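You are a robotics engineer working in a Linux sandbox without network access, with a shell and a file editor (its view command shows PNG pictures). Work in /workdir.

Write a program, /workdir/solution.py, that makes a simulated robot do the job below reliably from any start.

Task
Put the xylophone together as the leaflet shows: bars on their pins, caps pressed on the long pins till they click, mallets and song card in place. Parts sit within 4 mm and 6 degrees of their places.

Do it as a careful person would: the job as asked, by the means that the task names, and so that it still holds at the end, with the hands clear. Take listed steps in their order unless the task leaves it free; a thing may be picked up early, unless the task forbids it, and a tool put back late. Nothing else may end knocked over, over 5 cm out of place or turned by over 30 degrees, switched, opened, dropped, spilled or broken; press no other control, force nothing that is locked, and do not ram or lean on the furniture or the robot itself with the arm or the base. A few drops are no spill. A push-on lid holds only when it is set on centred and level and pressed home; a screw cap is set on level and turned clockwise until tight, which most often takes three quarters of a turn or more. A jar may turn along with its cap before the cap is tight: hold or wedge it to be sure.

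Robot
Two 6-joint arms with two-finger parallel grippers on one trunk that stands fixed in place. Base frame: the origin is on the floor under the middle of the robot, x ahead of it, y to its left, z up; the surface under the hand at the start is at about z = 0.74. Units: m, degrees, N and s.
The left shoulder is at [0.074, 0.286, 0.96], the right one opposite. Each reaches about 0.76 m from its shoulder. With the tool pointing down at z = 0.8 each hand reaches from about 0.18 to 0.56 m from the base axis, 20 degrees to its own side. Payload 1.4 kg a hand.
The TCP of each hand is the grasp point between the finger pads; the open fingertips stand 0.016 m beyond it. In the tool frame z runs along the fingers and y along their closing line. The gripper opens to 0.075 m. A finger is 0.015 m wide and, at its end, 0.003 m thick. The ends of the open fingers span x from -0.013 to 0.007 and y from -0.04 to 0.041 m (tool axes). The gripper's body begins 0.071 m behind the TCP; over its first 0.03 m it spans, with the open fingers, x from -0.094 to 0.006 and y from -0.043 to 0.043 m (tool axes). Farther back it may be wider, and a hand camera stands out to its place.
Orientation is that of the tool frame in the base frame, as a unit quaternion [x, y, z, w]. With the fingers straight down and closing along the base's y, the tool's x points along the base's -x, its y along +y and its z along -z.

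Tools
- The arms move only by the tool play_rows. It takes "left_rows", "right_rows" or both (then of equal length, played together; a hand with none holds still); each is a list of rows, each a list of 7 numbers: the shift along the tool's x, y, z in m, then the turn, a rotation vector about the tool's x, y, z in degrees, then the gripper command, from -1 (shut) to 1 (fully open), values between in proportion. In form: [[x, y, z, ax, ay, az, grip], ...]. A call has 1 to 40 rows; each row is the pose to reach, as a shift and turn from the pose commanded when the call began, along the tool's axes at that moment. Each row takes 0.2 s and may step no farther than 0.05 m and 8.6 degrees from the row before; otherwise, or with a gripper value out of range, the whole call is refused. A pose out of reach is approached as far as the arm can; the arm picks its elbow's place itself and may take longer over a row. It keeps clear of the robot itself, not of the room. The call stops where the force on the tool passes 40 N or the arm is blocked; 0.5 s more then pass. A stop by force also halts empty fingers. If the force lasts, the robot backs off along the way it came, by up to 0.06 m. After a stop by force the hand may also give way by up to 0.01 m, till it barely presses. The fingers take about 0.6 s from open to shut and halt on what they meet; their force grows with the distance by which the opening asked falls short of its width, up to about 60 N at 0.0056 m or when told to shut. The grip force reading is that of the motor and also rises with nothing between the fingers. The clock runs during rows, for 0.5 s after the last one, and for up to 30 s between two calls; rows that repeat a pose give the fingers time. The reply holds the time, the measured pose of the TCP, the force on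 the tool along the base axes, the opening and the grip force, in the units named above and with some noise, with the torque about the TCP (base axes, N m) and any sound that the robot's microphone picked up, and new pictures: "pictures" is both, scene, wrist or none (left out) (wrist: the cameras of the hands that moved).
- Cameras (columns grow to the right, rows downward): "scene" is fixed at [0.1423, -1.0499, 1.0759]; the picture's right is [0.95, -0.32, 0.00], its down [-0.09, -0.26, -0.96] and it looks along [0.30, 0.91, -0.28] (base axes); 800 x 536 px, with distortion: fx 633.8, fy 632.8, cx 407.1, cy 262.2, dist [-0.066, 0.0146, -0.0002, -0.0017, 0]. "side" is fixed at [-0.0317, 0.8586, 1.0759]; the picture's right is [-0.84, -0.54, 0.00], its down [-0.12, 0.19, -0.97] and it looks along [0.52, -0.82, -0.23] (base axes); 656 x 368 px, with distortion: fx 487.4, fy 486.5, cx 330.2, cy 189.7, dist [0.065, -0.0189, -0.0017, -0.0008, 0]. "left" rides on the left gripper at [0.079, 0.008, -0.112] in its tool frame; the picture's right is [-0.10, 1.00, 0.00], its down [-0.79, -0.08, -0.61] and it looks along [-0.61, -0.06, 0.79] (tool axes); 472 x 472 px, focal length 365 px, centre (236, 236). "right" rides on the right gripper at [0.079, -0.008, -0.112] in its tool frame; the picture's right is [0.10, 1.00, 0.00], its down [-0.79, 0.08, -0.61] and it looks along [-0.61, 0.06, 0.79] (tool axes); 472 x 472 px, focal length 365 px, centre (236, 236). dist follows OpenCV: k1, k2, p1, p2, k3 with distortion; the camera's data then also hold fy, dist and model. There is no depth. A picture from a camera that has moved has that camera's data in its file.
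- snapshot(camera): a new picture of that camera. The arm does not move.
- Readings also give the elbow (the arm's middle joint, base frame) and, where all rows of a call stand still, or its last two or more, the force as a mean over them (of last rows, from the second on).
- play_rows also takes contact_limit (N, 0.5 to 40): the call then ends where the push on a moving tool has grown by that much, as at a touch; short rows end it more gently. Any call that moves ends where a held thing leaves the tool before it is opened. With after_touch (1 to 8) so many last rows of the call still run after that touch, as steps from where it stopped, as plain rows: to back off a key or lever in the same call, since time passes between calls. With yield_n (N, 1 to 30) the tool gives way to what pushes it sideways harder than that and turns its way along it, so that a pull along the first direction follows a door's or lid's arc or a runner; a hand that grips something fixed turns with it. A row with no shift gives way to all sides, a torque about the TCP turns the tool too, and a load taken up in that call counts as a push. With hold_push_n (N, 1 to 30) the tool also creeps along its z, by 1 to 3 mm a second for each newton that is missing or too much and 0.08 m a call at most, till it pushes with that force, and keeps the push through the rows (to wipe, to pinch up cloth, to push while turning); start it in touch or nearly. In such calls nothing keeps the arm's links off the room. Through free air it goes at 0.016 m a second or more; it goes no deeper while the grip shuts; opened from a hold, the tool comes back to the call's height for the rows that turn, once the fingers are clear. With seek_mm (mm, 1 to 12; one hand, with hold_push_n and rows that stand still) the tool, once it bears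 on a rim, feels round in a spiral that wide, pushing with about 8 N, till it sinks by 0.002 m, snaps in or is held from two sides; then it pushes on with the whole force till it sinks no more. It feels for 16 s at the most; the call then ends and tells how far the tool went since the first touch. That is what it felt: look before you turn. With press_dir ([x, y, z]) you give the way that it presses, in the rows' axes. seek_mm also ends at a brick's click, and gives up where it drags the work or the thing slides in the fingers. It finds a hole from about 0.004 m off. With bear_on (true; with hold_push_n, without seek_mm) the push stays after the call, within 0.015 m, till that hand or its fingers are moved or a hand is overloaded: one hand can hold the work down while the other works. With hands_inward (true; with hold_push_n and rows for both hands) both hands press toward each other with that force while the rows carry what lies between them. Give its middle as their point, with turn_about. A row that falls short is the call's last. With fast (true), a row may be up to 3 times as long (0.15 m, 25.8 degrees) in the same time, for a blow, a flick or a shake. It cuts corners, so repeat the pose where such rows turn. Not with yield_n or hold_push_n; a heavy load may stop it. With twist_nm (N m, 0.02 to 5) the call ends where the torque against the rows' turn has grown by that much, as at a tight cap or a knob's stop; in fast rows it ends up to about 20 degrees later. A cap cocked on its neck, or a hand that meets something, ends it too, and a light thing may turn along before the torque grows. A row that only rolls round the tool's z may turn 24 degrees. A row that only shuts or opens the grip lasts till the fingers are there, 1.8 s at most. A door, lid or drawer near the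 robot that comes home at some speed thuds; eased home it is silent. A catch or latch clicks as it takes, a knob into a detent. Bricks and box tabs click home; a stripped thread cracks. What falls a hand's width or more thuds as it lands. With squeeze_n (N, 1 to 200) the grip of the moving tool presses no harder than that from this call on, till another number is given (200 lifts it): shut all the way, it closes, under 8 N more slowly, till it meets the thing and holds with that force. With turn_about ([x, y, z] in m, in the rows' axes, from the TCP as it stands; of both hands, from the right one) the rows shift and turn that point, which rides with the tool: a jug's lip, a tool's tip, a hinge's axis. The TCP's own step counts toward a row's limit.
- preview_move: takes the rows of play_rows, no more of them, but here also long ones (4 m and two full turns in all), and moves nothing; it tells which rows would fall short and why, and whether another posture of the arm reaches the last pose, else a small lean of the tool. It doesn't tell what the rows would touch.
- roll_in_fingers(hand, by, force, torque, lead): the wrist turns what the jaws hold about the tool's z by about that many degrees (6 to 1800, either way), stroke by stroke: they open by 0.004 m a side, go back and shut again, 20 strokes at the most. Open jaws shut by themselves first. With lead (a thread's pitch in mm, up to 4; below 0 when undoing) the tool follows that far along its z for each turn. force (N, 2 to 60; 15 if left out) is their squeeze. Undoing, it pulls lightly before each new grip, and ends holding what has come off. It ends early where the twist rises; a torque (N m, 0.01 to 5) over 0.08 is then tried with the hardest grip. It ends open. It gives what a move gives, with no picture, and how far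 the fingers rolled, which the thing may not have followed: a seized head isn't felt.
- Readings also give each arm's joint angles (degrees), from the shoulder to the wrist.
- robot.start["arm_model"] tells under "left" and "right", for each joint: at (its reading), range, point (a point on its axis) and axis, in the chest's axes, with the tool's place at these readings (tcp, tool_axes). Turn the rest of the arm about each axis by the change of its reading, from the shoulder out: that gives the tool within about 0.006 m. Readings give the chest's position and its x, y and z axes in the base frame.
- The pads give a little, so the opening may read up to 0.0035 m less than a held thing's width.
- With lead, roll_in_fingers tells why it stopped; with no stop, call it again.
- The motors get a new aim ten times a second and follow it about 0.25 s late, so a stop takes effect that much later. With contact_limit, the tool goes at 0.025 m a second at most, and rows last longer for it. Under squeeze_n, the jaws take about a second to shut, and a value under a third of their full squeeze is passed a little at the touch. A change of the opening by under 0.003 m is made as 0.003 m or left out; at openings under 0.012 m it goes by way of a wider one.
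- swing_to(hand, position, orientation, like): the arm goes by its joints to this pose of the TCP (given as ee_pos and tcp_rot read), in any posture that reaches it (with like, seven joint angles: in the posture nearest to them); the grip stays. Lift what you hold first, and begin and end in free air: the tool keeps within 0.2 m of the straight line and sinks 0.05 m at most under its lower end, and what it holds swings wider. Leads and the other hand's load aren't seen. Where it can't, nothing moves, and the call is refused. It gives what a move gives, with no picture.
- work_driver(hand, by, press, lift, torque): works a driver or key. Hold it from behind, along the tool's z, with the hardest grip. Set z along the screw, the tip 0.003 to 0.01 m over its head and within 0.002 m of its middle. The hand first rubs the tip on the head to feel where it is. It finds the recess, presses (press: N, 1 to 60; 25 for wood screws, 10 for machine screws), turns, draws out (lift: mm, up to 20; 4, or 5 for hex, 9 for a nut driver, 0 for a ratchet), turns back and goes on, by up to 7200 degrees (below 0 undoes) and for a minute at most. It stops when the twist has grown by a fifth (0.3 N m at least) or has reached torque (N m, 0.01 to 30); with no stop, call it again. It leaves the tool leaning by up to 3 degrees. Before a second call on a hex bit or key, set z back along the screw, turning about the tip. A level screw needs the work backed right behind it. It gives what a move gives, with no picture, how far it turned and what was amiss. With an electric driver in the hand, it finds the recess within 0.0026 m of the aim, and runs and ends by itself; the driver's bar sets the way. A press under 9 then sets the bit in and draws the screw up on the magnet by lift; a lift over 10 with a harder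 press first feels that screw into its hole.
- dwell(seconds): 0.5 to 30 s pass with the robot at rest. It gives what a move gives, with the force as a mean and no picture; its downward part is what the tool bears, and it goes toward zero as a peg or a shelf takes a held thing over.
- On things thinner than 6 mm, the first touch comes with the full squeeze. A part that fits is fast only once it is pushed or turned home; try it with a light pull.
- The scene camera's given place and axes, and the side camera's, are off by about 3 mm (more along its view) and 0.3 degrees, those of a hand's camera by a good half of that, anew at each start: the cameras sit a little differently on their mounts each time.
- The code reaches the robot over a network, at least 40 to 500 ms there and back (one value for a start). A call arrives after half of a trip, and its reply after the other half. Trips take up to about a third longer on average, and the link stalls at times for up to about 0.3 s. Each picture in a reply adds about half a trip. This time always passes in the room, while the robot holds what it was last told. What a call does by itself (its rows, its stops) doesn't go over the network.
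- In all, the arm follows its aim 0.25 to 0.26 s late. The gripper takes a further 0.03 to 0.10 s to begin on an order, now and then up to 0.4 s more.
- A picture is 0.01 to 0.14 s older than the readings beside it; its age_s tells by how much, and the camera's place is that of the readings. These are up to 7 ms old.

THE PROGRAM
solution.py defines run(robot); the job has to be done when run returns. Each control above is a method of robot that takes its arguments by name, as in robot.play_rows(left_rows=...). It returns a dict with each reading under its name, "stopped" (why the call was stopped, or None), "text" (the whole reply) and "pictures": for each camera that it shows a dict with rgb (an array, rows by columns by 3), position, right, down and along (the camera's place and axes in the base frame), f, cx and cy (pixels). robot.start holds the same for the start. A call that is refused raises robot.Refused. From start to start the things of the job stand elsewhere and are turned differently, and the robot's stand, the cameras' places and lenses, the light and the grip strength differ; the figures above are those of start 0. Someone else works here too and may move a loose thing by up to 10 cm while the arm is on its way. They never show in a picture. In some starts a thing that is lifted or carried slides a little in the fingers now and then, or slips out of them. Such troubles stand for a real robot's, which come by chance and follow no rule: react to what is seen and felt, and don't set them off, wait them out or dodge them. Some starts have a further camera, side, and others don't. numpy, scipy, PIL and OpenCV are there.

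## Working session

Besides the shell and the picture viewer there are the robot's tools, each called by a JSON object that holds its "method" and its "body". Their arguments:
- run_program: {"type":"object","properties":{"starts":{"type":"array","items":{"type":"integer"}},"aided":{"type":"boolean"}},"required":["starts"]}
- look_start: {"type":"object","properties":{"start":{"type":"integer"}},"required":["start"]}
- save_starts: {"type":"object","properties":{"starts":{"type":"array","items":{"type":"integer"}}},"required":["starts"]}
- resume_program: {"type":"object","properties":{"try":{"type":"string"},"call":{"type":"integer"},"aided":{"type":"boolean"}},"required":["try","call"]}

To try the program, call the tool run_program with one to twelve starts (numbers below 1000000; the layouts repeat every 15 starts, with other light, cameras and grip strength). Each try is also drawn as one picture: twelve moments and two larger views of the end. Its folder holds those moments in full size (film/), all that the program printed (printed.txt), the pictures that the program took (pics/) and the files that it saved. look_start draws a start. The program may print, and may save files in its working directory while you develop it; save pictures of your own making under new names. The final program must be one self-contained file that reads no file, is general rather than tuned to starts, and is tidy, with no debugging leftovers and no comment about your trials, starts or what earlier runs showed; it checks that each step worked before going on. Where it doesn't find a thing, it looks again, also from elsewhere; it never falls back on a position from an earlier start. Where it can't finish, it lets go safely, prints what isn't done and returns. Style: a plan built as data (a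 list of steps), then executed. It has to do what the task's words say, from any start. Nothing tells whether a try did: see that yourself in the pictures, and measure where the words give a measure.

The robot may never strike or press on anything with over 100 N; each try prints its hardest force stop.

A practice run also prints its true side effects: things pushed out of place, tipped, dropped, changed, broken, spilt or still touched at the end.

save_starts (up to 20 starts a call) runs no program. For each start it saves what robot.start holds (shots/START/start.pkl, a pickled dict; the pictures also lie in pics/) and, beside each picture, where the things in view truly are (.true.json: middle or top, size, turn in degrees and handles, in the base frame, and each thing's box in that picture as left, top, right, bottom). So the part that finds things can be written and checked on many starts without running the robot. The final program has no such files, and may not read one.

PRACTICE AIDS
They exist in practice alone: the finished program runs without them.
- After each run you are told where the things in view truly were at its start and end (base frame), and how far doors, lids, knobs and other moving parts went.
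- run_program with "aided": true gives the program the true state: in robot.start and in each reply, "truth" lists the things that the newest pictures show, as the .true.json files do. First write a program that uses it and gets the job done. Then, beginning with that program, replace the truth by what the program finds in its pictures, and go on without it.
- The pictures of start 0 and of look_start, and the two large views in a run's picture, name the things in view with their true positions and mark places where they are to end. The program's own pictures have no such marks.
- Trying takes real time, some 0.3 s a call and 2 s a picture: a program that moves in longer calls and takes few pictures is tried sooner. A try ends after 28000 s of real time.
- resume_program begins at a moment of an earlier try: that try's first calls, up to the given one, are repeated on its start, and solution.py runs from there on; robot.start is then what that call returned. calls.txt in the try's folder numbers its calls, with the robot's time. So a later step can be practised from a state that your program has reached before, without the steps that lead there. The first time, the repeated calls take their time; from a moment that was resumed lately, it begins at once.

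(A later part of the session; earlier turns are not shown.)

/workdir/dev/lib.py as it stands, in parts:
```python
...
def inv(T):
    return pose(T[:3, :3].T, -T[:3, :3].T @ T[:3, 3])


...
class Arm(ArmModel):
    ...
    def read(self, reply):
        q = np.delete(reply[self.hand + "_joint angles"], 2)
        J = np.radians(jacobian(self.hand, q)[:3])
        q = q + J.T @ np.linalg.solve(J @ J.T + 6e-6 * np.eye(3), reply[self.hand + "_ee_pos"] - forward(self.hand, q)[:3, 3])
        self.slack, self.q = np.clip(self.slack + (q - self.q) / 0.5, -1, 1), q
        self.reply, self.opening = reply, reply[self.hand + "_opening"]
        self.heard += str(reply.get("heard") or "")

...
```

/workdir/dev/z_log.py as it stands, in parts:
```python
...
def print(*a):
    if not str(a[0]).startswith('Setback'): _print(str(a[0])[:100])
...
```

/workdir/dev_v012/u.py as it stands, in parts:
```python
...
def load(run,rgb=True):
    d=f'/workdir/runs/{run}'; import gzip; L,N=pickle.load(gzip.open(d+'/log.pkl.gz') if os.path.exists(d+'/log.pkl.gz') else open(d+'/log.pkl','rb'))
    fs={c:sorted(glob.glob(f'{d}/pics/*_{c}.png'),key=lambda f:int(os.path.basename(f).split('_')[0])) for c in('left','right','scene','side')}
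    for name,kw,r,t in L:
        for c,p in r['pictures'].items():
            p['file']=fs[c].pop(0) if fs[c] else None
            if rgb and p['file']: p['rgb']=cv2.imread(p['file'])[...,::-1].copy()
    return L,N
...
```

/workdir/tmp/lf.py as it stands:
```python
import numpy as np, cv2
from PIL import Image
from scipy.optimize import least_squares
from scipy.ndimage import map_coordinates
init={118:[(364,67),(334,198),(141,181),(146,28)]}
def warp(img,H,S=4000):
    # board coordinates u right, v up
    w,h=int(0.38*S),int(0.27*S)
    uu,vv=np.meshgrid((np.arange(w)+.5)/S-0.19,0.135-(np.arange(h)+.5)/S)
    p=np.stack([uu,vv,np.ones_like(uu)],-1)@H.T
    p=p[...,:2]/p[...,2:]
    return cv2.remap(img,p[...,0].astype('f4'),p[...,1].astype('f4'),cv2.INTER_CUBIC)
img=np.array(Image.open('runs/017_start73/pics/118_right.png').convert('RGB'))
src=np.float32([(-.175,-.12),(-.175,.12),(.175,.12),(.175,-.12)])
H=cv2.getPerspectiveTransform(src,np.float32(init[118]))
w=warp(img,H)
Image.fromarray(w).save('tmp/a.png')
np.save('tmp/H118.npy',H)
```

View /workdir/tmp/a.png

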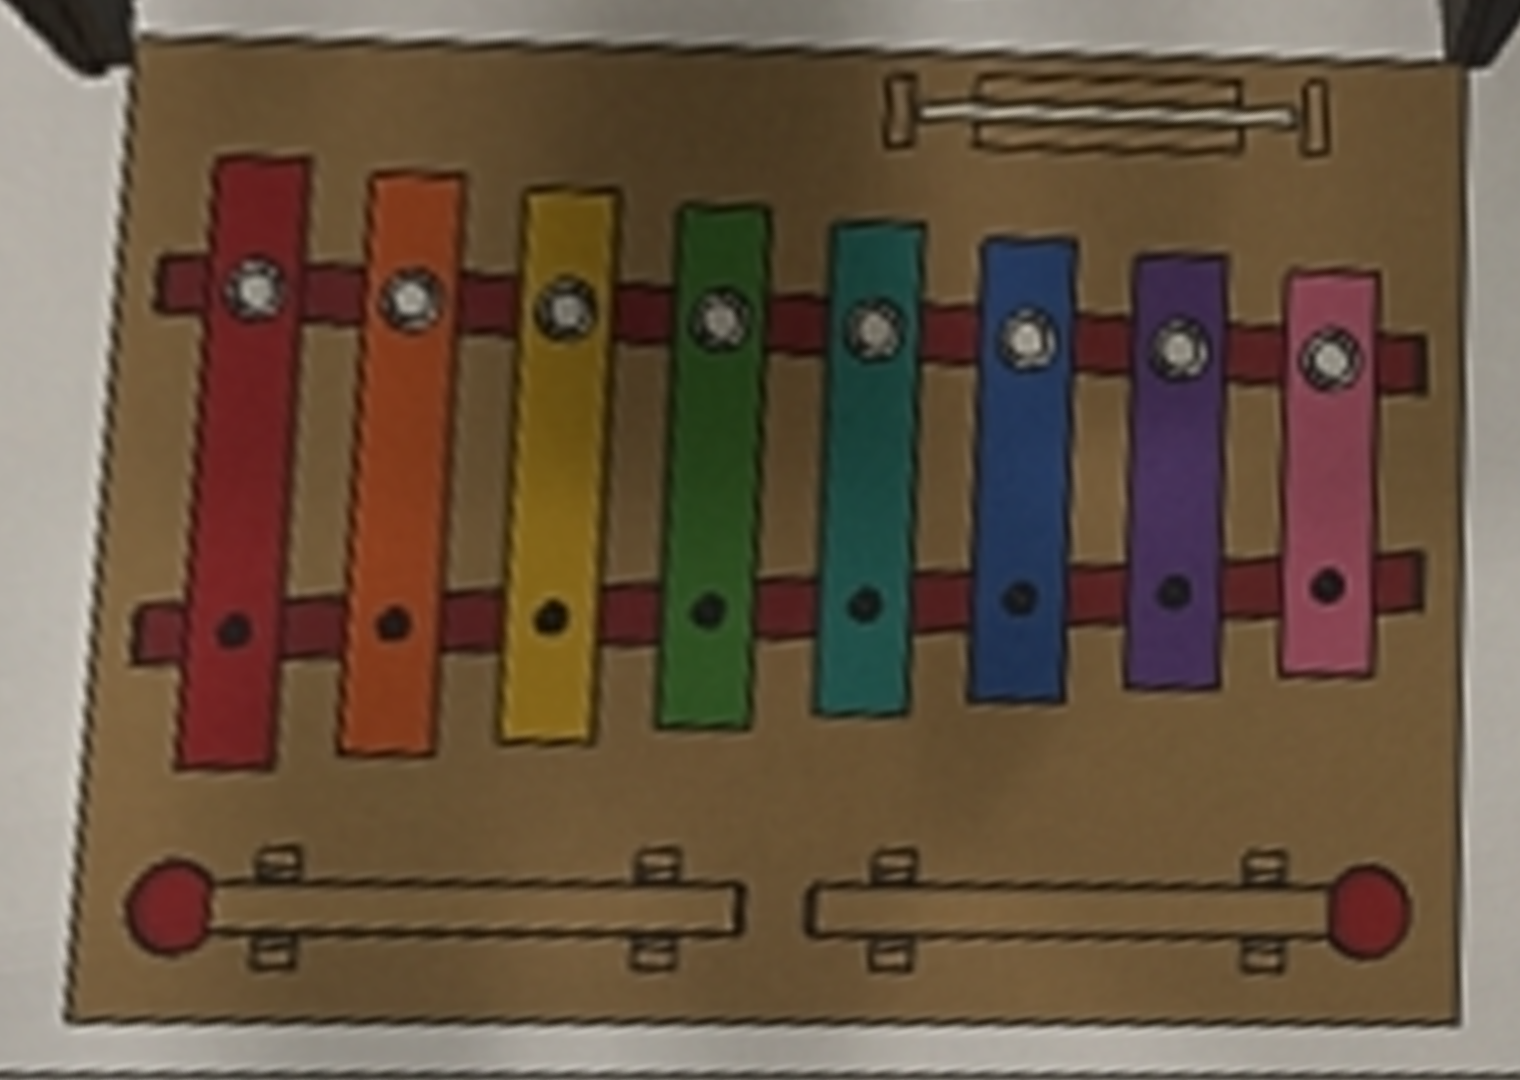

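```bash
cd /workdir; cat > tmp/lf2.py <<'E'
import numpy as np, cv2
from PIL import Image
exec(open('tmp/lf.py').read().split("img=np.array")[0])
img=np.array(Image.open('runs/017_start73/pics/118_right.png').convert('RGB'))
H=np.load('tmp/H118.npy'); S=4000
px=[(138,37),(1470,65),(1460,1025),(65,1020)]+[(233,630),(393,624),(551,617),(708,611),(864,604),(1019,598),(1174,592),(1327,585)]+[(256,291),(411,300),(566,310),(720,319),(873,329),(1026,339),(1178,349),(1331,358)]
L=lambda i:.15-.007*i
mod=[(-.175,.12),(.175,.12),(.175,-.12),(-.175,-.12)]+[(-.14+.04*i,.015-.28*L(i)) for i in range(8)]+[(-.14+.04*i,.015+.28*L(i)) for i in range(8)]
px=np.array(px,float); q=np.c_[(px[:,0]+.5)/S-.19,.135-(px[:,1]+.5)/S]
G,_=cv2.findHomography(np.array(mod),q)
print(np.round((cv2.perspectiveTransform(q[None],np.linalg.inv(G))[0]-mod)*1000,1).T)
oth=np.array([(170,906),(1369,912),(741,910),(810,911),(275,908),(656,910),(893,910),(1264,912),(901,111),(1315,117),(920,112),(1297,117)],float)
q=np.c_[(oth[:,0]+.5)/S-.19,.135-(oth[:,1]+.5)/S]
print(np.round(cv2.perspectiveTransform(q[None],np.linalg.inv(G))[0]*1000,1))
Image.fromarray(warp(img,H@G)).save('tmp/a.png')
E
python tmp/lf2.py
```

```text
[[ 0.1  0.8  0.4 -0.1 -0.   0.2  0.2  0.2  0.1 -0.1 -0.1 -0.3  0.  -0.1
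  -0.  -0.1 -0.3 -0.3 -0.5 -0.2]
 [ 0.5 -0.6  0.1 -0.1  0.  -0.1  0.  -0.1  0.  -0.  -0.1  0.  -0.4 -0.1
  -0.1  0.2  0.1  0.1  0.1  0.3]]
[[-151.1  -93.2]
 [ 151.7  -92.9]
 [  -8.2  -93.3]
 [   9.3  -93.5]
 [-125.   -93.5]
 [ -29.6  -93.5]
 [  30.3  -93.1]
 [ 124.8  -93.1]
 [  25.   104.9]
 [ 134.6  105.2]
 [  30.   104.8]
 [ 129.8  105.1]]
```

```bash
cd /workdir; cat dev/g_skills.py
```

```text
# ----------------------------------------------------------------------------- the work

# Places of the left hand, as x, y, z, heading and tilt, from which its camera covers its half of the table.
SURVEY = [(0.21, 0.53, 0.97, -5, -5), (0.26, 0.42, 0.95, -5, 20), (0.32, 0.48, 0.96, -70, -5), (0.38, 0.6, 0.98, -70, -20),
          (0.49, 0.52, 0.93, -10, 20), (0.52, 0.47, 0.95, 30, 20), (0.54, 0.41, 0.94, 5, 20), (0.54, 0.29, 0.94, -20, 20),
          (0.52, 0.18, 0.92, -20, 20), (0.46, 0.16, 0.95, -90, 15), (0.26, 0.25, 0.98, -45, 5), (0.37, 0.1, 1.01, 85, -20),
          (0.21, 0.03, 0.93, 20, 20)]
# How far over its seat a part first meets the frame, and how hard the fingers hold it.
ENTRY = {"bar": LONG_PIN_TOP - FELT_TOP, "cap": LONG_PIN_TOP - CAP_SEAT, "mallet": 0.0097, "card": 0.0137}
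SQUEEZE = {"bar": 200, "cap": 45, "mallet": 200, "card": 35, "frame": 200}
PRESSES = (8, 13, 18, 23, 28, 32)
# Offsets in mm, along and across the hand's heading, for one try after another at seating a part.
NUDGES = [(0, 0), (0, 0), (1.5, 0), (-1.5, 0), (0, 1.2), (0, -1.2), (3, 0), (-3, 0)]
NEARBY = np.array([0.003, 0.003, 0.0012, 0.004, 0.004, 0.02])
AROUND = np.array([0.012, 0.012, 0.0012, 0.004, 0.004, 0.05])
FRAME_NEARBY = np.array([0.002, 0.002, 0.001, 0.003, 0.003, 0.008])
SEATED = {"bar": np.array([0.002, 0.002, 0.003, 0.02, 0.04, 0.02]), "mallet": np.array([0.004, 0.001, 0.002, 0.001, 0.02, 0.01]),
          "card": np.array([0.002, 0.0005, 0.003, 0.05, 0.03, 0.008])}
IN_HAND = np.array([0.002, 0.0015, 0.0015, 0.015, 0.03, 0.02])
SLID = np.array([0.005, 0.0015, 0.005, 0.03, 0.2, 0.03])
PAD = np.array([0, 0, 0.012])
mm = lambda T: (vector6(T) * [1e3, 1e3, 1e3, 57.3, 57.3, 57.3]).round(1)  # dev
fs = lambda f: f and f'{f.seen}/{f.share:.2f}{"" if f.by_colour else "c"}({f.fine[0]}/{f.fine[1]})'  # dev


class Worker:
    def __init__(self, robot):
        self.arms = [Arm(robot, hand) for hand in SIDE]
        self.scene = Scene()
        self.planner = Planner(self.scene, self.arms)
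        self.busy, self.move = None, None

    # Getting about and looking

    def use(self, arm):
        """Gets the other arm out of the way."""
        other = self.busy
        if other not in (None, arm):
            self.travel(other, PARK[other.hand])
        self.busy = arm

    def travel(self, arm, T):
        self.use(arm)
        if not arm.in_step:
            arm.swing(arm.q)
        arm.follow(self.planner.route(arm, arm.angles(T)))

    def sweep(self):
        """Pictures of the whole table."""
        looks = []
        self.use(None)
        for arm in self.arms:
            s, self.busy = SIDE[arm.hand], arm
            arm.grip = arm.grip if arm.held else -0.8
            for x, y, z, heading, tilt in SURVEY:
                arm.follow([inverse(arm.hand, pose(tool_rot(s * heading, tilt), (x, s * y, z)))])
                looks.append(arm.look())
            self.use(None)
        return looks

    def look_at(self, arm, point, distances, count):
        """Pictures of a point, from places as unlike as can be."""
        sight = apply(MOUNT[arm.hand], np.outer(distances, unit(np.array([0, -0.3, 1]))))
        poses = np.array([pose(R, point - R @ s) for s in sight for heading in range(-130, 131, 26)
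                          for R in (tool_rot(heading, tilt, lean) for tilt in (-15, 5, 25) for lean in (-20, 0, 20))])
        poses = poses[(self.planner.strain(arm, poses) < 1.6) & (poses[:, 2, 3] > 0.86) & (poses[:, 0, 3] < 0.6)]
        if len(poses):
            poses = poses[gaps(hand_spheres(0.075), poses, self.planner.obstacles(arm.held), 0.04).min(1) > 0.035]
        q, looks = inverse(arm.hand, poses) * (2, 2, 2, 2, 2, 1), []
        chosen = [np.argmin(norm(q - arm.q * (2, 2, 2, 2, 2, 1)))] if len(poses) else []
        while len(chosen) < min(count, len(q)):
            chosen.append(np.argmax(norm(q[:, None] - q[chosen]).min(1)))
        for k in sorted(chosen, key=lambda k: q[k, 5] * np.sign(-arm.q[5])):
            arm.grip = arm.grip if arm.held else -0.8
            self.travel(arm, poses[k])
            looks.append(arm.look())
        return looks

    def find(self, thing):
        """Looks for a lost thing round where it last was, and then everywhere. Tells whether it was found."""
        looks = []
        if thing.T is not None:
            near = np.r_[thing.T[:2, 3], TABLE]
            for arm in sorted(self.arms, key=lambda arm: norm(PAN_AXIS[arm.hand] - near)):
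                looks += self.look_at(arm, near, (0.28, 0.36, 0.44), 3)
                if looks and self.scene.locate(thing, looks):
                    note('found', thing.name, thing.T[:3, 3], round(yaw_of(thing.T)), thing.score)
                    return True
        if not self.scene.locate(thing, looks + self.sweep()) and thing.loose:
            thing.T = None
        note('found by sweep' if not thing.lost else 'NOT FOUND', thing.name, thing.T is not None and thing.T[:3, 3], thing.score)
        return not thing.lost

    def sight(self, thing, look):
        """Corrects the pose of a thing that the hand is about to touch."""
        others = self.scene.in_front(thing)
        rough = fit_thing(look, thing, thing.T, AROUND, (60, 30, 12), others)
        near, far = recognise(look, thing, thing.T, NEARBY, others), rough and recognise(look, thing, rough.T, NEARBY, others)
        fit = far if far and (not near or far.share > near.share + 0.05) else near
        note('sight', thing.name, fs(fit), fit and mm(inv(thing.T) @ fit.T), 'FAR' * (fit is far))
        if not fit or norm((fit.T - thing.T)[:3, 3]) > 0.02:
            thing.lose()
            raise Setback(f"the {thing.name} is not where it was")
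        if norm((fit.T - thing.T)[:2, 3]) > 0.007 or norm(vector6(inv(thing.T) @ fit.T)[3:]) > 0.09:
            self.scene.place(thing, shifted(fit.T, UP * (thing.T - fit.T)[2, 3]))
            self.move = None
            raise Setback(f"the {thing.name} lies a little aside")
        self.scene.place(thing, fit.T)

    def sight_held(self, arm, look, goal):
        """Corrects the pose of the thing in the hand, and makes sure that it can still be brought to the goal."""
        thing, tool, A = arm.held, look.camera @ inv(arm.mount()), adjoint(inv(arm.first_hold) @ pose(p=PAD))
        if not arm.grips(thing):
            raise Setback(f"the {thing.name} has slipped out")
        firm, slid = (recognise(look, thing, tool @ arm.first_hold, A @ np.diag(s ** 2) @ A.T) for s in (IN_HAND, SLID))
        note('held', thing.name, *[x for f in (firm, slid) for x in (fs(f), f and mm(pose(p=-PAD) @ inv(tool) @ f.T @ inv(arm.first_hold) @ pose(p=PAD)))])
        share = max(firm.share if firm else 0, 0.55)
        has_slid = slid and share < 0.62 and slid.share > share + 0.14
        if has_slid or firm:
            arm.hold = inv(tool) @ (slid if has_slid else firm).T
        thing.T = tool @ arm.hold
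        if has_slid: note('SLID', thing.name)  # dev
        if has_slid and self.planner.leeway(arm, goal[None])[0] < 0.001:
            raise Setback(f"the {thing.name} has slid too far in the fingers")

    def fit_base(self, base, look, T):
        held = [arm.held for arm in self.arms if arm.held]
        fit = fit_thing(look, base, T, FRAME_NEARBY, (10, 5, 3, 2), self.scene.in_front(base) + held)
        note('base', fs(fit), fit and mm(inv(T) @ fit.T))
        return fit if fit and fit.share > 0.45 else None

    def sight_base(self, base, look, T):
        """The pose, near T, of the frame or the stand as this picture shows it."""
        fit = self.fit_base(base, look, T)
        if not fit:
            base.lose()
            raise Setback(f"the {base.name} is not where it was")
        return fit.T

    def offset(self, thing, looks):
        """How a seated part lies against its place, measured by the frame in the same pictures; None if it is not seen."""
        frame, spread, fits = self.scene.frame, SEATED[thing.kind], []
        for look in looks:
            base = self.fit_base(frame, look, frame.T)
            if base:
                look.camera = frame.T @ inv(base.in_camera)
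                fits.append(recognise(look, thing, thing.T, spread, self.scene.in_front(thing)))
                note('SEATED', thing.name, fs(fits[-1]), fits[-1] and mm(inv(thing.T) @ fits[-1].T))
        fits = list(filter(None, fits))
        if fits: note('OFFSET', thing.name, mm(inv(thing.T) @ fuse(thing.T, spread, fits, thing.T)))  # dev
        return vector6(inv(thing.T) @ fuse(thing.T, spread, fits, thing.T)) if fits else None

    def inspect(self, thing):
        """Looks whether a part lies in its seat. One that does not is loose again."""
        def in_place(offset):
            return offset is not None and norm(offset[:3]) < 0.003 and norm(offset[4:]) < 0.05

        arm, middle = self.busy or self.arms[0], (thing.T @ thing.boxes[-1].T)[:3, 3]
        if thing.kind == "bar" and in_place(self.offset(thing, [arm.look()])):
            return
        looks = []
        for arm in sorted(self.arms, key=lambda other: other is not arm):
            looks += self.look_at(arm, middle, (0.21, 0.25), 3)
            offset = self.offset(thing, looks)
            if offset is not None:
                break
        else:
            if self.scene.locate(thing, self.sweep()):
                thing.seat = None
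            thing.lost = False
            raise Setback(f"the {thing.name} is not seen in its seat")
        if not in_place(offset):
            thing.T, thing.seat = thing.T @ step6(offset), None
            raise Setback(f"the {thing.name} does not lie right in its seat")

    # Handling things

    def grasp(self, move):
        arm, thing, self.move = move.arm, move.thing, move
        note('GRASP', thing.name, arm.hand, thing.T[:3, 3], 'tilt', round(np.degrees(np.arccos(-move.poses[0][2, 2]))), 'cost', round(move.cost, 1), 'to', move.goal[:3, 3])
        self.use(arm)
        arm.grip = move.opening / 0.0375 - 1
        self.travel(arm, arm.raised(move.poses[0], 0.05))
        self.sight(thing, arm.look())
        thing.T = thing.T @ move.turn
        goal = thing.T @ move.grasp
        arm.glide(shifted(goal, UP * 0.025), rest=0)
        arm.glide(shifted(goal, UP * 0.006), step=0.005)
        arm.poise(goal, PAD, 0.0015)
        arm.lower(arm.landing(goal, PAD)[0][1])
        arm.set_grip(0, squeeze_n=SQUEEZE[thing.kind])
        note('shut', arm.opening, mm(inv(goal) @ arm.T))
        if not arm.grips(thing):
            arm.set_grip(move.opening)
            thing.lose()
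            raise Setback(f"the fingers missed the {thing.name}")
        centred = step6(vector6(inv(arm.T) @ goal) * (1, 0, 1, 0, 1, 0))
        arm.held, arm.hold = thing, centred @ inv(move.grasp)
        arm.first_hold = arm.hold

    def take(self, move):
        self.grasp(move)
        self.sight_held(move.arm, move.arm.look(), move.goal)
        move.arm.rise(0.05)

    def release(self, arm):
        """Eases off, opens the fingers as far as there is room, and lifts the hand."""
        opening = self.planner.room(arm.held, arm.T[None], self.planner.obstacles(arm.held))[0][0]
        arm.set_grip(0)
        arm.set_grip(opening)
        arm.held = None
        arm.rise(0.05)

    def put(self, arm, goal):
        """Lays the thing in the hand on the table."""
        thing = arm.held
        self.travel(arm, arm.raised(goal @ inv(arm.hold), 0.03))
        self.sight_held(arm, arm.look(), goal)
        arm.glide(shifted(goal, UP * 0.005) @ inv(arm.hold), step=0.006, rest=0)
        arm.glide(goal @ inv(arm.hold), (0, 0, -2.5), step=0.003)
        note('PUT', thing.name, mm(inv(goal) @ arm.T @ arm.hold))
        off = (arm.T @ arm.hold - goal)[:3, 3]
        if off[2] > 0.007:
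            self.planner.blocked |= footprint(thing, 0.02, goal)
            raise Setback(f"something lies where the {thing.name} was to be put")
        thing.T = shifted(goal, off * (1, 1, 0))
        self.release(arm)

    def line_up(self, arm, base, F, seat, nudge):
        """Looks and trims in turn till the thing in the hand will land on its seat. Gives the base's pose as seen."""
        turn_tolerance = 3.0 if arm.held.kind == "cap" else 0.5
        for _ in range(4):
            look = arm.look()
            self.sight_held(arm, look, F @ seat)
            F = self.sight_base(base, look, F)
            T = shifted(F @ seat, UP * ENTRY[arm.held.kind] + nudge) @ inv(arm.hold)
            lack, miss, turn, _ = arm.landing(T, arm.hold[:3, 3])
            note('line', round(miss * 1e3, 2), round(turn, 2), round(lack[1], 2))
            if miss < 0.0009 and turn < 1.4 * turn_tolerance and lack[1] > 0.1:
                break
            arm.poise(T, arm.hold[:3, 3], 0.0006, turn_tolerance)
        arm.lower(arm.landing(T, arm.hold[:3, 3])[0][1] + 0.5, 1)
        return F

    def insert(self, arm, base, seat):
        """Lowers the thing in the hand into its seat on the base, gently at first. Gives the base's pose as seen."""
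        thing, F, depth = arm.held, levelled(base.T), ENTRY[arm.held.kind]
        self.travel(arm, arm.raised(F @ seat @ inv(arm.hold), depth + 0.025))
        look = arm.look()
        self.sight_held(arm, look, F @ seat)
        F = self.sight_base(base, look, F)
        for along, across in NUDGES:
            arm.glide(shifted(F @ seat, UP * (depth + 0.007)) @ inv(arm.hold), step=0.005)
            heading = unit(-arm.T[:3, 0] * (1, 1, 0))
            nudge = 0.001 * (along * heading + across * np.cross(UP, heading))
            F = self.line_up(arm, base, F, seat, nudge)
            note('lowered', mm(inv(F @ seat) @ arm.T @ arm.hold))
            for height, force in ((depth - 0.007, 1.5), (0, 3)):
                arm.glide(shifted(F @ seat, UP * height + nudge) @ inv(arm.hold), (0, 0, -force), step=0.003, rest=2)
                lack = (inv(F @ seat) @ arm.T @ arm.hold)[2, 3]
                note('TRY', thing.name, (along, across), force, mm(inv(F @ seat) @ arm.T @ arm.hold))
                if lack > height + 0.004:
                    break
            else:
                return F
            note('MISS', thing.name); arm.look()  # dev
            arm.glide(shifted(arm.T, UP * (depth + 0.007 - lack)), step=0.004, rest=0)
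        raise Setback(f"the {thing.name} does not go into its seat")

    def press_home(self, arm, T):
        """Presses the cap in the hand down, harder and harder, till it clicks."""
        with suppress(Setback):
            for force in PRESSES:
                if "snap" not in arm.heard:
                    arm.glide(T @ inv(arm.hold), (0, 0, -force), step=0.003, rest=2)
                    note('press', force, arm.heard, mm(inv(T) @ arm.T @ arm.hold))
        if "snap" not in arm.heard:
            raise Setback(f"the {arm.held.name} does not click")

    def even_out(self, arm, T):
        """Slides the mallet in the hand along its cradles till it lies at T."""
        beyond = 0.0
        for _ in range(6):
            off = (inv(T) @ arm.T @ arm.hold)[0, 3]
            note('even', mm(inv(T) @ arm.T @ arm.hold))
            if abs(off) < 0.0012:
                break
            beyond -= 0.4 * off
            arm.glide(T @ pose(p=(beyond, 0, 0)) @ inv(arm.hold), (0, 0, -1), step=0.003, rest=2)

    def seat(self, move):
        """Puts the thing in the hand into its place on the frame."""
        arm, thing, frame = move.arm, move.thing, self.scene.frame
        seat, arm.heard = inv(frame.T) @ move.goal, ""
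        F = self.insert(arm, frame, seat)
        if thing.kind == "cap":
            self.press_home(arm, F @ seat)
        elif thing.kind == "mallet":
            self.even_out(arm, F @ seat)
        thing.seat = seat
        self.scene.place(frame, levelled(F))
        self.release(arm)

    def draw(self, stroke):
        """Draws a thing nearer with the shut fingertips."""
        arm, thing, before, self.move = stroke.arm, stroke.thing, stroke.thing.T, stroke
        note('STROKE', thing.name, arm.hand, 'hook' if stroke.hooked else 'press', thing.T[:3, 3], round(yaw_of(thing.T)), '->', stroke.path[-1][:3, 3], round(yaw_of(stroke.path[-1])))
        self.use(arm)
        arm.grip = -1.0
        self.travel(arm, arm.raised(stroke.poses[0], 0.045))
        self.sight(thing, arm.look())
        poses, press = thing.T @ inv(before) @ stroke.poses, 2.5 if stroke.hooked else 4.0
        arm.glide(shifted(poses[0], UP * 0.02), rest=0)
        arm.glide(shifted(poses[0], UP * 0.006), step=0.004)
        if not stroke.hooked:
            tip = lowest_tip(poses[0, :3, :3])
            arm.poise(poses[0], tip, 0.001, 8.0, 0.55)
            arm.lower(arm.landing(poses[0], tip)[0][1], press)
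        else:
            arm.glide(poses[0], (0, 0, -press), step=0.002)
        note('down', mm(inv(poses[0]) @ arm.T), (apply(arm.T, lowest_tip(poses[0, :3, :3])) - apply(poses[0], lowest_tip(poses[0, :3, :3]))) * 1e3); arm.look()  # dev
        thing.T = stroke.path[-1]
        thing.lose()
        for last, T in zip(poses, poses[1:]):
            arm.glide(T, press * (0.7 * unit((T - last)[:3, 3]) - UP), step=0.005, rest=0)
            note('drag', (apply(arm.T, lowest_tip(T[:3, :3])) - apply(T, lowest_tip(T[:3, :3]))) * 1e3)
            if (arm.T - T)[2, 3] < -0.008:
                break
        arm.rise(0.05)
        if self.find(thing) and np.abs(apply(thing.T, thing.boxes[-1].corners).max(0) - apply(before, thing.boxes[-1].corners).max(0)).max() < 0.005:
            raise Setback(f"the {thing.name} did not come along")

    def tow(self, move):
        """Slides the frame over the table, and finds it again."""
        arm, frame = move.arm, move.thing
        self.grasp(move)
        goal = move.goal @ inv(arm.hold)
        pull = 6 * unit((goal - arm.T)[:3, 3] * (1, 1, 0))
        for _ in range(3):
            arm.glide(goal, pull, np.cross((move.goal - goal)[:3, 3], pull) * UP)
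            lag = (goal - arm.T)[:3, 3] * (1, 1, 0)
            note('towed', pull, mm(inv(move.goal) @ arm.T @ arm.hold))
            if lag @ unit(pull) < 0.008:
                break
            pull += 150 * lag
        self.scene.place(frame, levelled(arm.T @ arm.hold))
        frame.lose()
        self.release(arm)
        if not self.find(frame) or norm((frame.T - move.goal)[:2, 3]) > 0.03:
            raise Setback("the frame did not come along")
        note('frame now', mm(inv(move.goal) @ frame.T))

    def make_way(self, wishes):
        """Makes one move toward one of these wishes. Tells whether there was one."""
        move = self.planner.next_move(wishes)
        if isinstance(move, Stroke):
            self.draw(move)
        elif move:
            self.take(move)
            self.put(move.arm, move.goal)
        return move is not None

    # After a setback

    def back_off(self):
        """Lets go of what is not to be lifted or has slipped out, and lifts the hand clear."""
        arm, scene = self.busy or self.arms[0], self.scene
        thing = arm.held
        if thing:
            arm.set_grip(0)
        if thing and (thing is scene.frame or thing.seat is not None or not arm.grips(thing)):
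            if thing.seat is None:
                scene.place(thing, levelled(arm.T @ arm.hold))
                thing.lose()
                note('LET GO', thing.name, (arm.T @ arm.hold)[:3, 3], arm.opening)
            arm.held = None
            arm.set_grip(arm.opening + 0.016)
        if arm.T[2, 3] < TABLE + 0.11:
            arm.rise(0.05)

    def empty_hands(self):
        scene = self.scene
        for arm in self.arms:
            if arm.held is scene.card:
                self.insert(arm, scene.stand, flat(0, 0, 180 * (arm.T[:3, 0] @ scene.stand.T[:3, 0] > 0), 0.006))
                self.release(arm)
            elif arm.held:
                self.put(arm, self.planner.set_down(arm))

    def lay_down(self):
        """The last resort for a thing in a hand: it is lowered till it rests on what is under it, and let go."""
        for arm in filter(lambda arm: arm.held, self.arms):
            goal = arm.T
            while goal[2, 3] > TABLE and (arm.T - goal)[2, 3] < 0.008:
                goal = shifted(goal, -0.005 * UP)
                arm.glide(goal, step=0.005, rest=0)
            self.release(arm)

    def park(self):
        self.use(None)

    def recover(self, thorough):
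        """Gets the hands free and finds what is lost. To be thorough, it looks over the whole table again."""
        scene = self.scene
        self.planner.shunned += [self.move] * (self.move is not None)
        self.move = None
        self.back_off()
        if thorough:
            scene.locate_all(self.sweep(), [arm.held for arm in self.arms])
        for thing in scene.known():
            if thing.lost and not self.find(thing) and thing is scene.frame:
                raise Setback("the frame is nowhere to be seen")
        self.empty_hands()

    # The steps of the plan

    def survey(self):
        for arm in self.arms[::-1]:
            arm.swing(arm.angles(PARK[arm.hand]))
        looks, scene = self.sweep(), self.scene
        scene.sketch(self.arms, looks)
        if scene.frame.lost:
            raise Setback("the frame is nowhere to be seen")
        for arm in self.arms:
            looks += self.look_at(arm, scene.frame.T[:3, 3], (0.27, 0.34, 0.42), 6)
        scene.calibrate_finely(self.arms, looks)
        scene.locate_all(looks)
        note('missing', [t.name for t in scene.things if t.lost])

    def settle_frame(self):
        """Clears a way and slides the frame to where the arms reach its free places. Tells whether it had to."""
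        scene, planner, frame = self.scene, self.planner, self.scene.frame
        path = planner.best_home()
        note('HOME', frame.T[:3, 3], round(yaw_of(frame.T)), path[-1][:3, 3])
        if len(path) == 1:
            return False
        way = np.any([footprint(frame, 0.018, T) for T in path], 0)
        planner.home, planner.reserved = path[-1], way
        try:
            for _ in range(20):
                lying = [t for t in scene.known() if t.loose and (footprint(t) & way & ~footprint(frame, 0.018)).any()]
                if not self.make_way([(thing, planner.goal_of(thing)) for thing in lying]):
                    break
        finally:
            planner.home, planner.reserved = None, np.zeros_like(way)
        move = not lying and planner.tow(path[-1])
        if not move:
            raise Setback("there is no way to slide the frame")
        self.tow(move)
        return True

    def install(self, kind, place):
        """Brings a part of this kind to the place with this number, and checks that it sits there."""
        planner = self.planner
        parts = [t for t in self.scene.parts if t.kind == kind and (kind != "bar" or t.index == place)]
        for _ in range(14):
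            for part in parts:
                if part.seat is not None and norm((part.seat - seat_of(part, place))[:3, 3]) < 0.01:
                    return kind == "cap" or self.inspect(part)
            free = [t for t in parts if t.seat is None]
            if all(t.lost for t in free) and not self.find(free[0]):
                raise Setback(f"the {free[0].name} is nowhere to be seen")
            wishes = [(t, planner.goal_of(t, place)) for t in free if not t.lost]
            moves = [planner.direct(*wish) for wish in wishes]
            if any(moves):
                move = min(filter(None, moves), key=lambda move: move.cost)
                self.take(move)
                self.seat(move)
            elif not self.make_way(wishes) and not self.settle_frame():
                break
        raise Setback(f"there is no way to bring a {kind} to its place")
```

```bash
cd /workdir; cat tmp/mk.py tmp/w1.py dev/u.py; grep -n "SETBACK\|STROKE" runs/015_start74/notes.txt | cut -c1-200
```

```text
# collects the recorded fit cases of runs into tmp/cases/<run>.pkl (without pictures)
import sys; sys.path.insert(0,'/workdir/dev')
from u import *; import lib
os.makedirs('/workdir/tmp/cases',exist_ok=True)
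for run in sys.argv[1:]:
    w=restore(run); looks,L,N=looks_of(run,w); out=[]; pend=[]; state={}
    for n in N:
        if n[1]=='fit': pend.append(n)
        elif n[1]=='GRASP': state={'first':True,'missed':False}
        elif n[1]=='MISS': state['missed']=True
        elif n[1]=='SLID': state['slid']=True
        elif n[1] in('sight','held','base','SEATED') and pend:
            call,_,name,T,spread,others,cam,q,slack=pend[0]
            ks=[k for k in looks if k<=call and np.abs(looks[k].q-q).max()<1e-6]
            l=looks[ks[-1]]; h=l.arm.hand
            out.append(dict(run=run,call=ks[-1],what=n[1],name=name,T=T,spread=spread,spread2=pend[-1][4],others=others,camera=cam,q=q,slack=slack,hand=h,
                            pic={k:v for k,v in L[ks[-1]][2]['pictures'][h].items() if k!='rgb'},opening=L[ks[-1]-1][2].get(h+'_opening'),errors=l.arm.errors,balance=l.arm.balance,**state))
            if n[1]=='held': state['first']=False
            pend=[]
    pickle.dump(out,open(f'/workdir/tmp/cases/{run}.pkl','wb')); print(run,len(out))
import sys; sys.path.insert(0,'/workdir/dev')
from u import *; import lib; from lib import *
ims=[]
for run,call in [a.split(':') for a in sys.argv[1:]]:
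    for c in allcases('014_start'+run):
        if c['call']==int(call) and c['what'] in('sight',):
            look,t,os=opencase(c); im=overlay(look,t,c['T'],1)
            fs_=[fit_thing(look,t,c['T'],c['spread'],r,os,b) for r,b in(((14,7,3,2),False),((14,7,4,3),True))]
            print(run,call,t.name,[(fs(f),f and mm(inv(c['T'])@f.T)) for f in fs_])
            ims.append(label(im,run+':'+call))
sheet(ims,3)
import sys; sys.path.insert(0,'/workdir/dev')
import pickle, json, glob, cv2, numpy as np
np.set_printoptions(precision=4,suppress=True,linewidth=170)
def start(s): return pickle.load(open(f'/workdir/shots/{s}/start.pkl','rb'))
def truth(s):
    T={}
    for f in glob.glob(f'/workdir/shots/{s}/pics/*.true.json'):
        for t in json.load(open(f))['things']: T[(t['name'],tuple(t['centre']))]=t
    return list(T.values())
def zoom(im,k): return cv2.resize(im,None,fx=k,fy=k,interpolation=cv2.INTER_CUBIC if k>1 else cv2.INTER_AREA)
def sheet(ims,n,path='/workdir/tmp/a.png',rgb=True):
    H=max(i.shape[0] for i in ims);W=max(i.shape[1] for i in ims); m=(len(ims)+n-1)//n
    o=np.zeros((m*H,n*W,3),np.uint8)
    for j,i in enumerate(ims):
        if i.ndim==2: i=np.dstack([i]*3)
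        o[j//n*H:j//n*H+i.shape[0], j%n*W:j%n*W+i.shape[1]]=i
    cv2.imwrite(path,o[...,::-1] if rgb else o)

import os
def load(run,rgb=True):
    d=f'/workdir/runs/{run}'; import gzip; L,N=pickle.load(gzip.open(d+'/log.pkl.gz') if os.path.exists(d+'/log.pkl.gz') else open(d+'/log.pkl','rb'))
    fs={c:sorted(glob.glob(f'{d}/pics/*_{c}.png'),key=lambda f:int(os.path.basename(f).split('_')[0])) for c in('left','right','scene','side')}
    for name,kw,r,t in L:
        for c,p in r['pictures'].items():
            p['file']=fs[c].pop(0) if fs[c] else None
            if rgb and p['file']: p['rgb']=cv2.imread(p['file'])[...,::-1].copy()
    return L,N
RUN=lambda s: f'{5 if s<12 else 6:03d}_start{s}'
def survey(s,run=None):
    import lib
    L,N=load(run or RUN(s)); arms={h:lib.ArmModel(h) for h in lib.SIDE}; looks=[]; prev={}
    for n,k,r,t in L:
        for h,a in arms.items():
            q=np.delete(r[h+'_joint angles'],2)
            a.slack=np.clip(a.slack+(q-prev.get(h,q))/.5,-1,1); prev[h]=q
            if n!='start' and h in r['pictures']: looks.append(lib.Look(a,r['pictures'][h],r[h+'_opening']))
    return arms,looks
def topdraw(sc,looks,k=2,extra=()):
    import lib
    tot=np.zeros(lib.GRID_SHAPE+(3,)); W=np.full(lib.GRID_SHAPE,1e-3)
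    for l in looks:
        r,rgb,w=lib.from_above(l,.008); w=w**3/1e3; tot[r]+=rgb*w[...,None]; W[r]+=w
    o=zoom(np.clip(tot/W[...,None],0,255).astype(np.uint8),k)
    for t in sc.known():
        for b in t.boxes[:1 if t.name=='leaflet' else 99]:
            p=((lib.apply(t.T,b.corners)[:,:2]-lib.GRID_ORIGIN)/lib.CELL+.5)*k-.5
            cv2.polylines(o,[cv2.convexHull(np.round(p*16).astype(np.int32))],True,(0,0,0) if t.kind!='cap' else (255,0,0),1,cv2.LINE_AA,4)
    return np.ascontiguousarray(o.transpose(1,0,2)[::-1,::-1])
def tru(s):
    import lib
    T={}; 
    for t in truth(s):
        c=t['centre']; n=t['name']
        if 'bar' in n: T[lib.COLOURS[round((.15-t['size'][1])/.007)]+' bar']=lib.flat(c[0],c[1],t['yaw']+90)
        elif 'frame' in n: T['frame']=lib.flat(c[0],c[1],t['yaw'])
        else: T.setdefault(n,[]).append(t)
    return T
def show(fits,k=1,im=None):
    import lib
    look=fits[0].look; o=zoom(np.clip(look.rgb,0,255).astype(np.uint8),k) if im is None else im
    for f in fits:
        P,tg,n,e,miss,sw=f.debug; uv=look.pixels(lib.apply(f.in_camera,P))
        for p,t,m,ee in zip(uv,tg,miss,e):
            c=lambda p:tuple(np.round(((p+.5)*k-.5)*16).astype(int).tolist())
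            cv2.circle(o,c(t),14,(0,255,0) if abs(m)<1.3 else (255,0,255),-1,cv2.LINE_AA,4)
            cv2.circle(o,c(p),8,(0,0,255),-1,cv2.LINE_AA,4)
    return o
class Dummy:
    def __init__(s,st=0): s.start=start(st)
def world(s):
    import lib
    E,P,G=pickle.load(open(f'/workdir/tmp/sc{s}.pkl','rb')); sc=lib.Scene(); rb=Dummy(s); arms=[lib.Arm(rb,h) for h in lib.SIDE]
    for a in arms: a.errors,a.balance=E[a.hand]
    for t in sc.things: t.T=P[t.name]; t.lost=t.T is None
    return sc,arms
def pics(run):
    L,N=load(run); return {i:(c,p) for i,(n,k,r,t) in enumerate(L) for c,p in r['pictures'].items() if n!='start'},L,N
def crop(im,c,h,k,label=None):
    im=cv2.copyMakeBorder(im,300,300,300,300,0); x,y=int(round(c[0]))+300,int(round(c[1]))+300
    o=zoom(im[y-h:y+h,x-h:x+h],k).copy()
    if label is not None: cv2.putText(o,str(label),(4,16),0,.55,(255,255,0),1,cv2.LINE_AA)
    return o
def restore(run,call=None):
    import lib
    fs=sorted(glob.glob(f'/workdir/runs/{run}/state_*.pkl'),key=lambda f:int(f.split('_')[-1][:-4]))
    f=[f for f in fs if call is None or int(f.split('_')[-1][:-4])<=call][-1]
    w=lib.Worker(Dummy(0)); lib.load_state(w,pickle.load(open(f,'rb'))); return w
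def looks_of(run,w):
    import lib
    L,N=load(run); out={}
    for i,(n,k,r,t) in enumerate(L):
        for a in w.arms:
            if a.hand+'_ee_pos' in r: a.read(r)
            if n!='start' and a.hand in r['pictures']: out[i]=lib.Look(a,r['pictures'][a.hand],a.opening)
    return out,L,N
def line(o,look,Z,pts,k,col=(0,255,255),closed=False,off=(0,0)):
    import lib
    uv=(look.pixels(lib.apply(Z,pts))-off+.5)*k-.5
    cv2.polylines(o,[np.round(uv*16).astype(np.int32)],closed,col,1,cv2.LINE_AA,4)
def snaps(run):
    d=f'/workdir/runs/{run}'; calls=[int(l.split()[0]) for l in open(d+'/calls.txt') if 'snapshot' in l]
    fs=sorted([f for f in glob.glob(d+'/pics/*.png') if not os.path.basename(f).startswith('000')],key=lambda f:int(os.path.basename(f).split('_')[0]))
    out={}
    for c,f in zip(calls,fs):
        p=json.load(open(f[:-3]+'json')); p['rgb']=cv2.imread(f)[...,::-1].copy(); out[c]=(f.split('_')[-1][:-4],p)
    return out
def label(im,t):
    im=np.ascontiguousarray(np.clip(im,0,255).astype(np.uint8)); cv2.putText(im,str(t),(4,16),0,.55,(255,0,255),2,cv2.LINE_AA); return im
def overlay(look,thing,T,k,o=None,col=(0,255,255)):
    import lib
    o=zoom(np.clip(look.rgb,0,255).astype(np.uint8),k) if o is None else o
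    for ol in thing.outlines+thing.details:
        _,uv,_=lib.project_outline(look,ol,lib.inv(look.camera)@T)
        for p in uv: cv2.circle(o,tuple(np.round(((p+.5)*k-.5)*16).astype(int).tolist()),10,col,-1,cv2.LINE_AA,4)
    return o
def cases(run,w=None):
    """the recorded fit inputs of a run, as (call, look, thing, T, spread, others)"""
    import lib,copy
    w=w or restore(run); looks,L,N=looks_of(run,w); by={t.name:t for t in w.scene.things}; out=[]
    for n in N:
        if n[1]=='fit':
            call,_,name,T,spread,others,cam,q,slack=n
            ks=[k for k in looks if k<=call and np.abs(looks[k].q-q).max()<1e-6]
            if not ks: continue
            look=looks[ks[-1]]; look.camera=cam; look.slack=slack; look.call=ks[-1]; os=[]
            for o,To in others.items():
                c=copy.copy(by[o]); c.T=To; os.append(c)
            out.append((call,look,by[name],T,spread,os))
    return out
_SC=[]
def allcases(pat='*'):
    return [c for f in sorted(glob.glob(f'/workdir/tmp/cases/{pat}.pkl')) for c in pickle.load(open(f,'rb'))]
def opencase(c):
    import lib,copy
    if not _SC: _SC.append({t.name:t for t in lib.Scene().things})
    a=lib.ArmModel(c['hand']); a.errors,a.balance,a.slack=c['errors'],c['balance'],c['slack']
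    look=lib.Look(a,dict(c['pic'],rgb=cv2.imread(c['pic']['file'])[...,::-1].copy()),c['opening']); look.camera=c['camera']; os=[]
    for o,To in c['others'].items():
        t=copy.copy(_SC[0][o]); t.T=To; os.append(t)
    return look,_SC[0][c['name']],os
def plan_view(w,extra=(),k=900):
    """drawing of what the worker believes, x up, y left"""
    import lib
    o=np.full((int(.75*k),int(1.45*k),3),235,np.uint8); px=lambda P:np.round(np.c_[(.8-P[:,1])*k,(.88-P[:,0])*k]).astype(np.int32)
    col=dict(zip(lib.COLOURS,[(220,0,0),(255,140,0),(220,200,0),(0,170,0),(0,170,170),(0,80,255),(140,60,200),(255,120,170)]))
    for t in w.scene.known():
        for b in t.boxes: cv2.polylines(o,[cv2.convexHull(px(lib.apply(t.T,b.corners)))],True,col.get(t.name.split()[0],(0,0,0)) if not t.lost else (150,150,150),1)
    for t,T in extra:
        for b in t.boxes: cv2.polylines(o,[cv2.convexHull(px(lib.apply(T,b.corners)))],True,(255,0,255),1)
    for p in lib.PAN_AXIS.values():
        for r in(.55,.65): cv2.circle(o,tuple(px(p[None])[0].tolist()),int(r*k),(200,200,200),1)
    return o
44:167 SETBACK put the orange bar on its pins the orange bar lies a little aside
64:218 SETBACK put the orange bar on its pins there is no way to bring a bar to its place
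66:219 SETBACK put the orange bar on its pins there is no way to bring a bar to its place
121:357 SETBACK put the green bar on its pins the green bar is not where it was
295:582 SETBACK press a cap on the yellow bar's long pin the cap 5 does not click
428:783 STROKE cap 4 right press [ 0.7566 -0.1589  0.7402] 0 -> [ 0.6368 -0.1515  0.7402] 0
430:788 SETBACK press a cap on the pink bar's long pin the cap 4 is not where it was
432:795 STROKE cap 4 right press [ 0.7565 -0.1577  0.7403] 0 -> [ 0.6367 -0.1505  0.7403] 0
434:797 SETBACK press a cap on the pink bar's long pin the cap 4 is not where it was
436:805 STROKE cap 4 right press [ 0.7561 -0.1587  0.7406] 0 -> [ 0.6363 -0.1513  0.7406] 0
438:807 SETBACK press a cap on the pink bar's long pin the cap 4 is not where it was
439:866 STROKE cap 4 right press [ 0.7563 -0.1589  0.7402] 0 -> [ 0.6365 -0.1515  0.7402] 0
441:869 SETBACK press a cap on the pink bar's long pin the cap 4 is not where it was
443:876 STROKE cap 4 right press [ 0.7563 -0.1577  0.7403] 0 -> [ 0.6366 -0.1505  0.7403] 0
448:893 SETBACK press a cap on the pink bar's long pin the cap 4 did not come along
449:893 STROKE cap 4 right press [ 0.7544 -0.1536  0.7399] 0 -> [ 0.6346 -0.1472  0.7399] 0
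451:896 SETBACK press a cap on the pink bar's long pin the cap 4 is not where it was
452:955 STROKE cap 4 right press [ 0.7532 -0.1541  0.7401] 0 -> [ 0.6358 -0.1788  0.7401] 0
```

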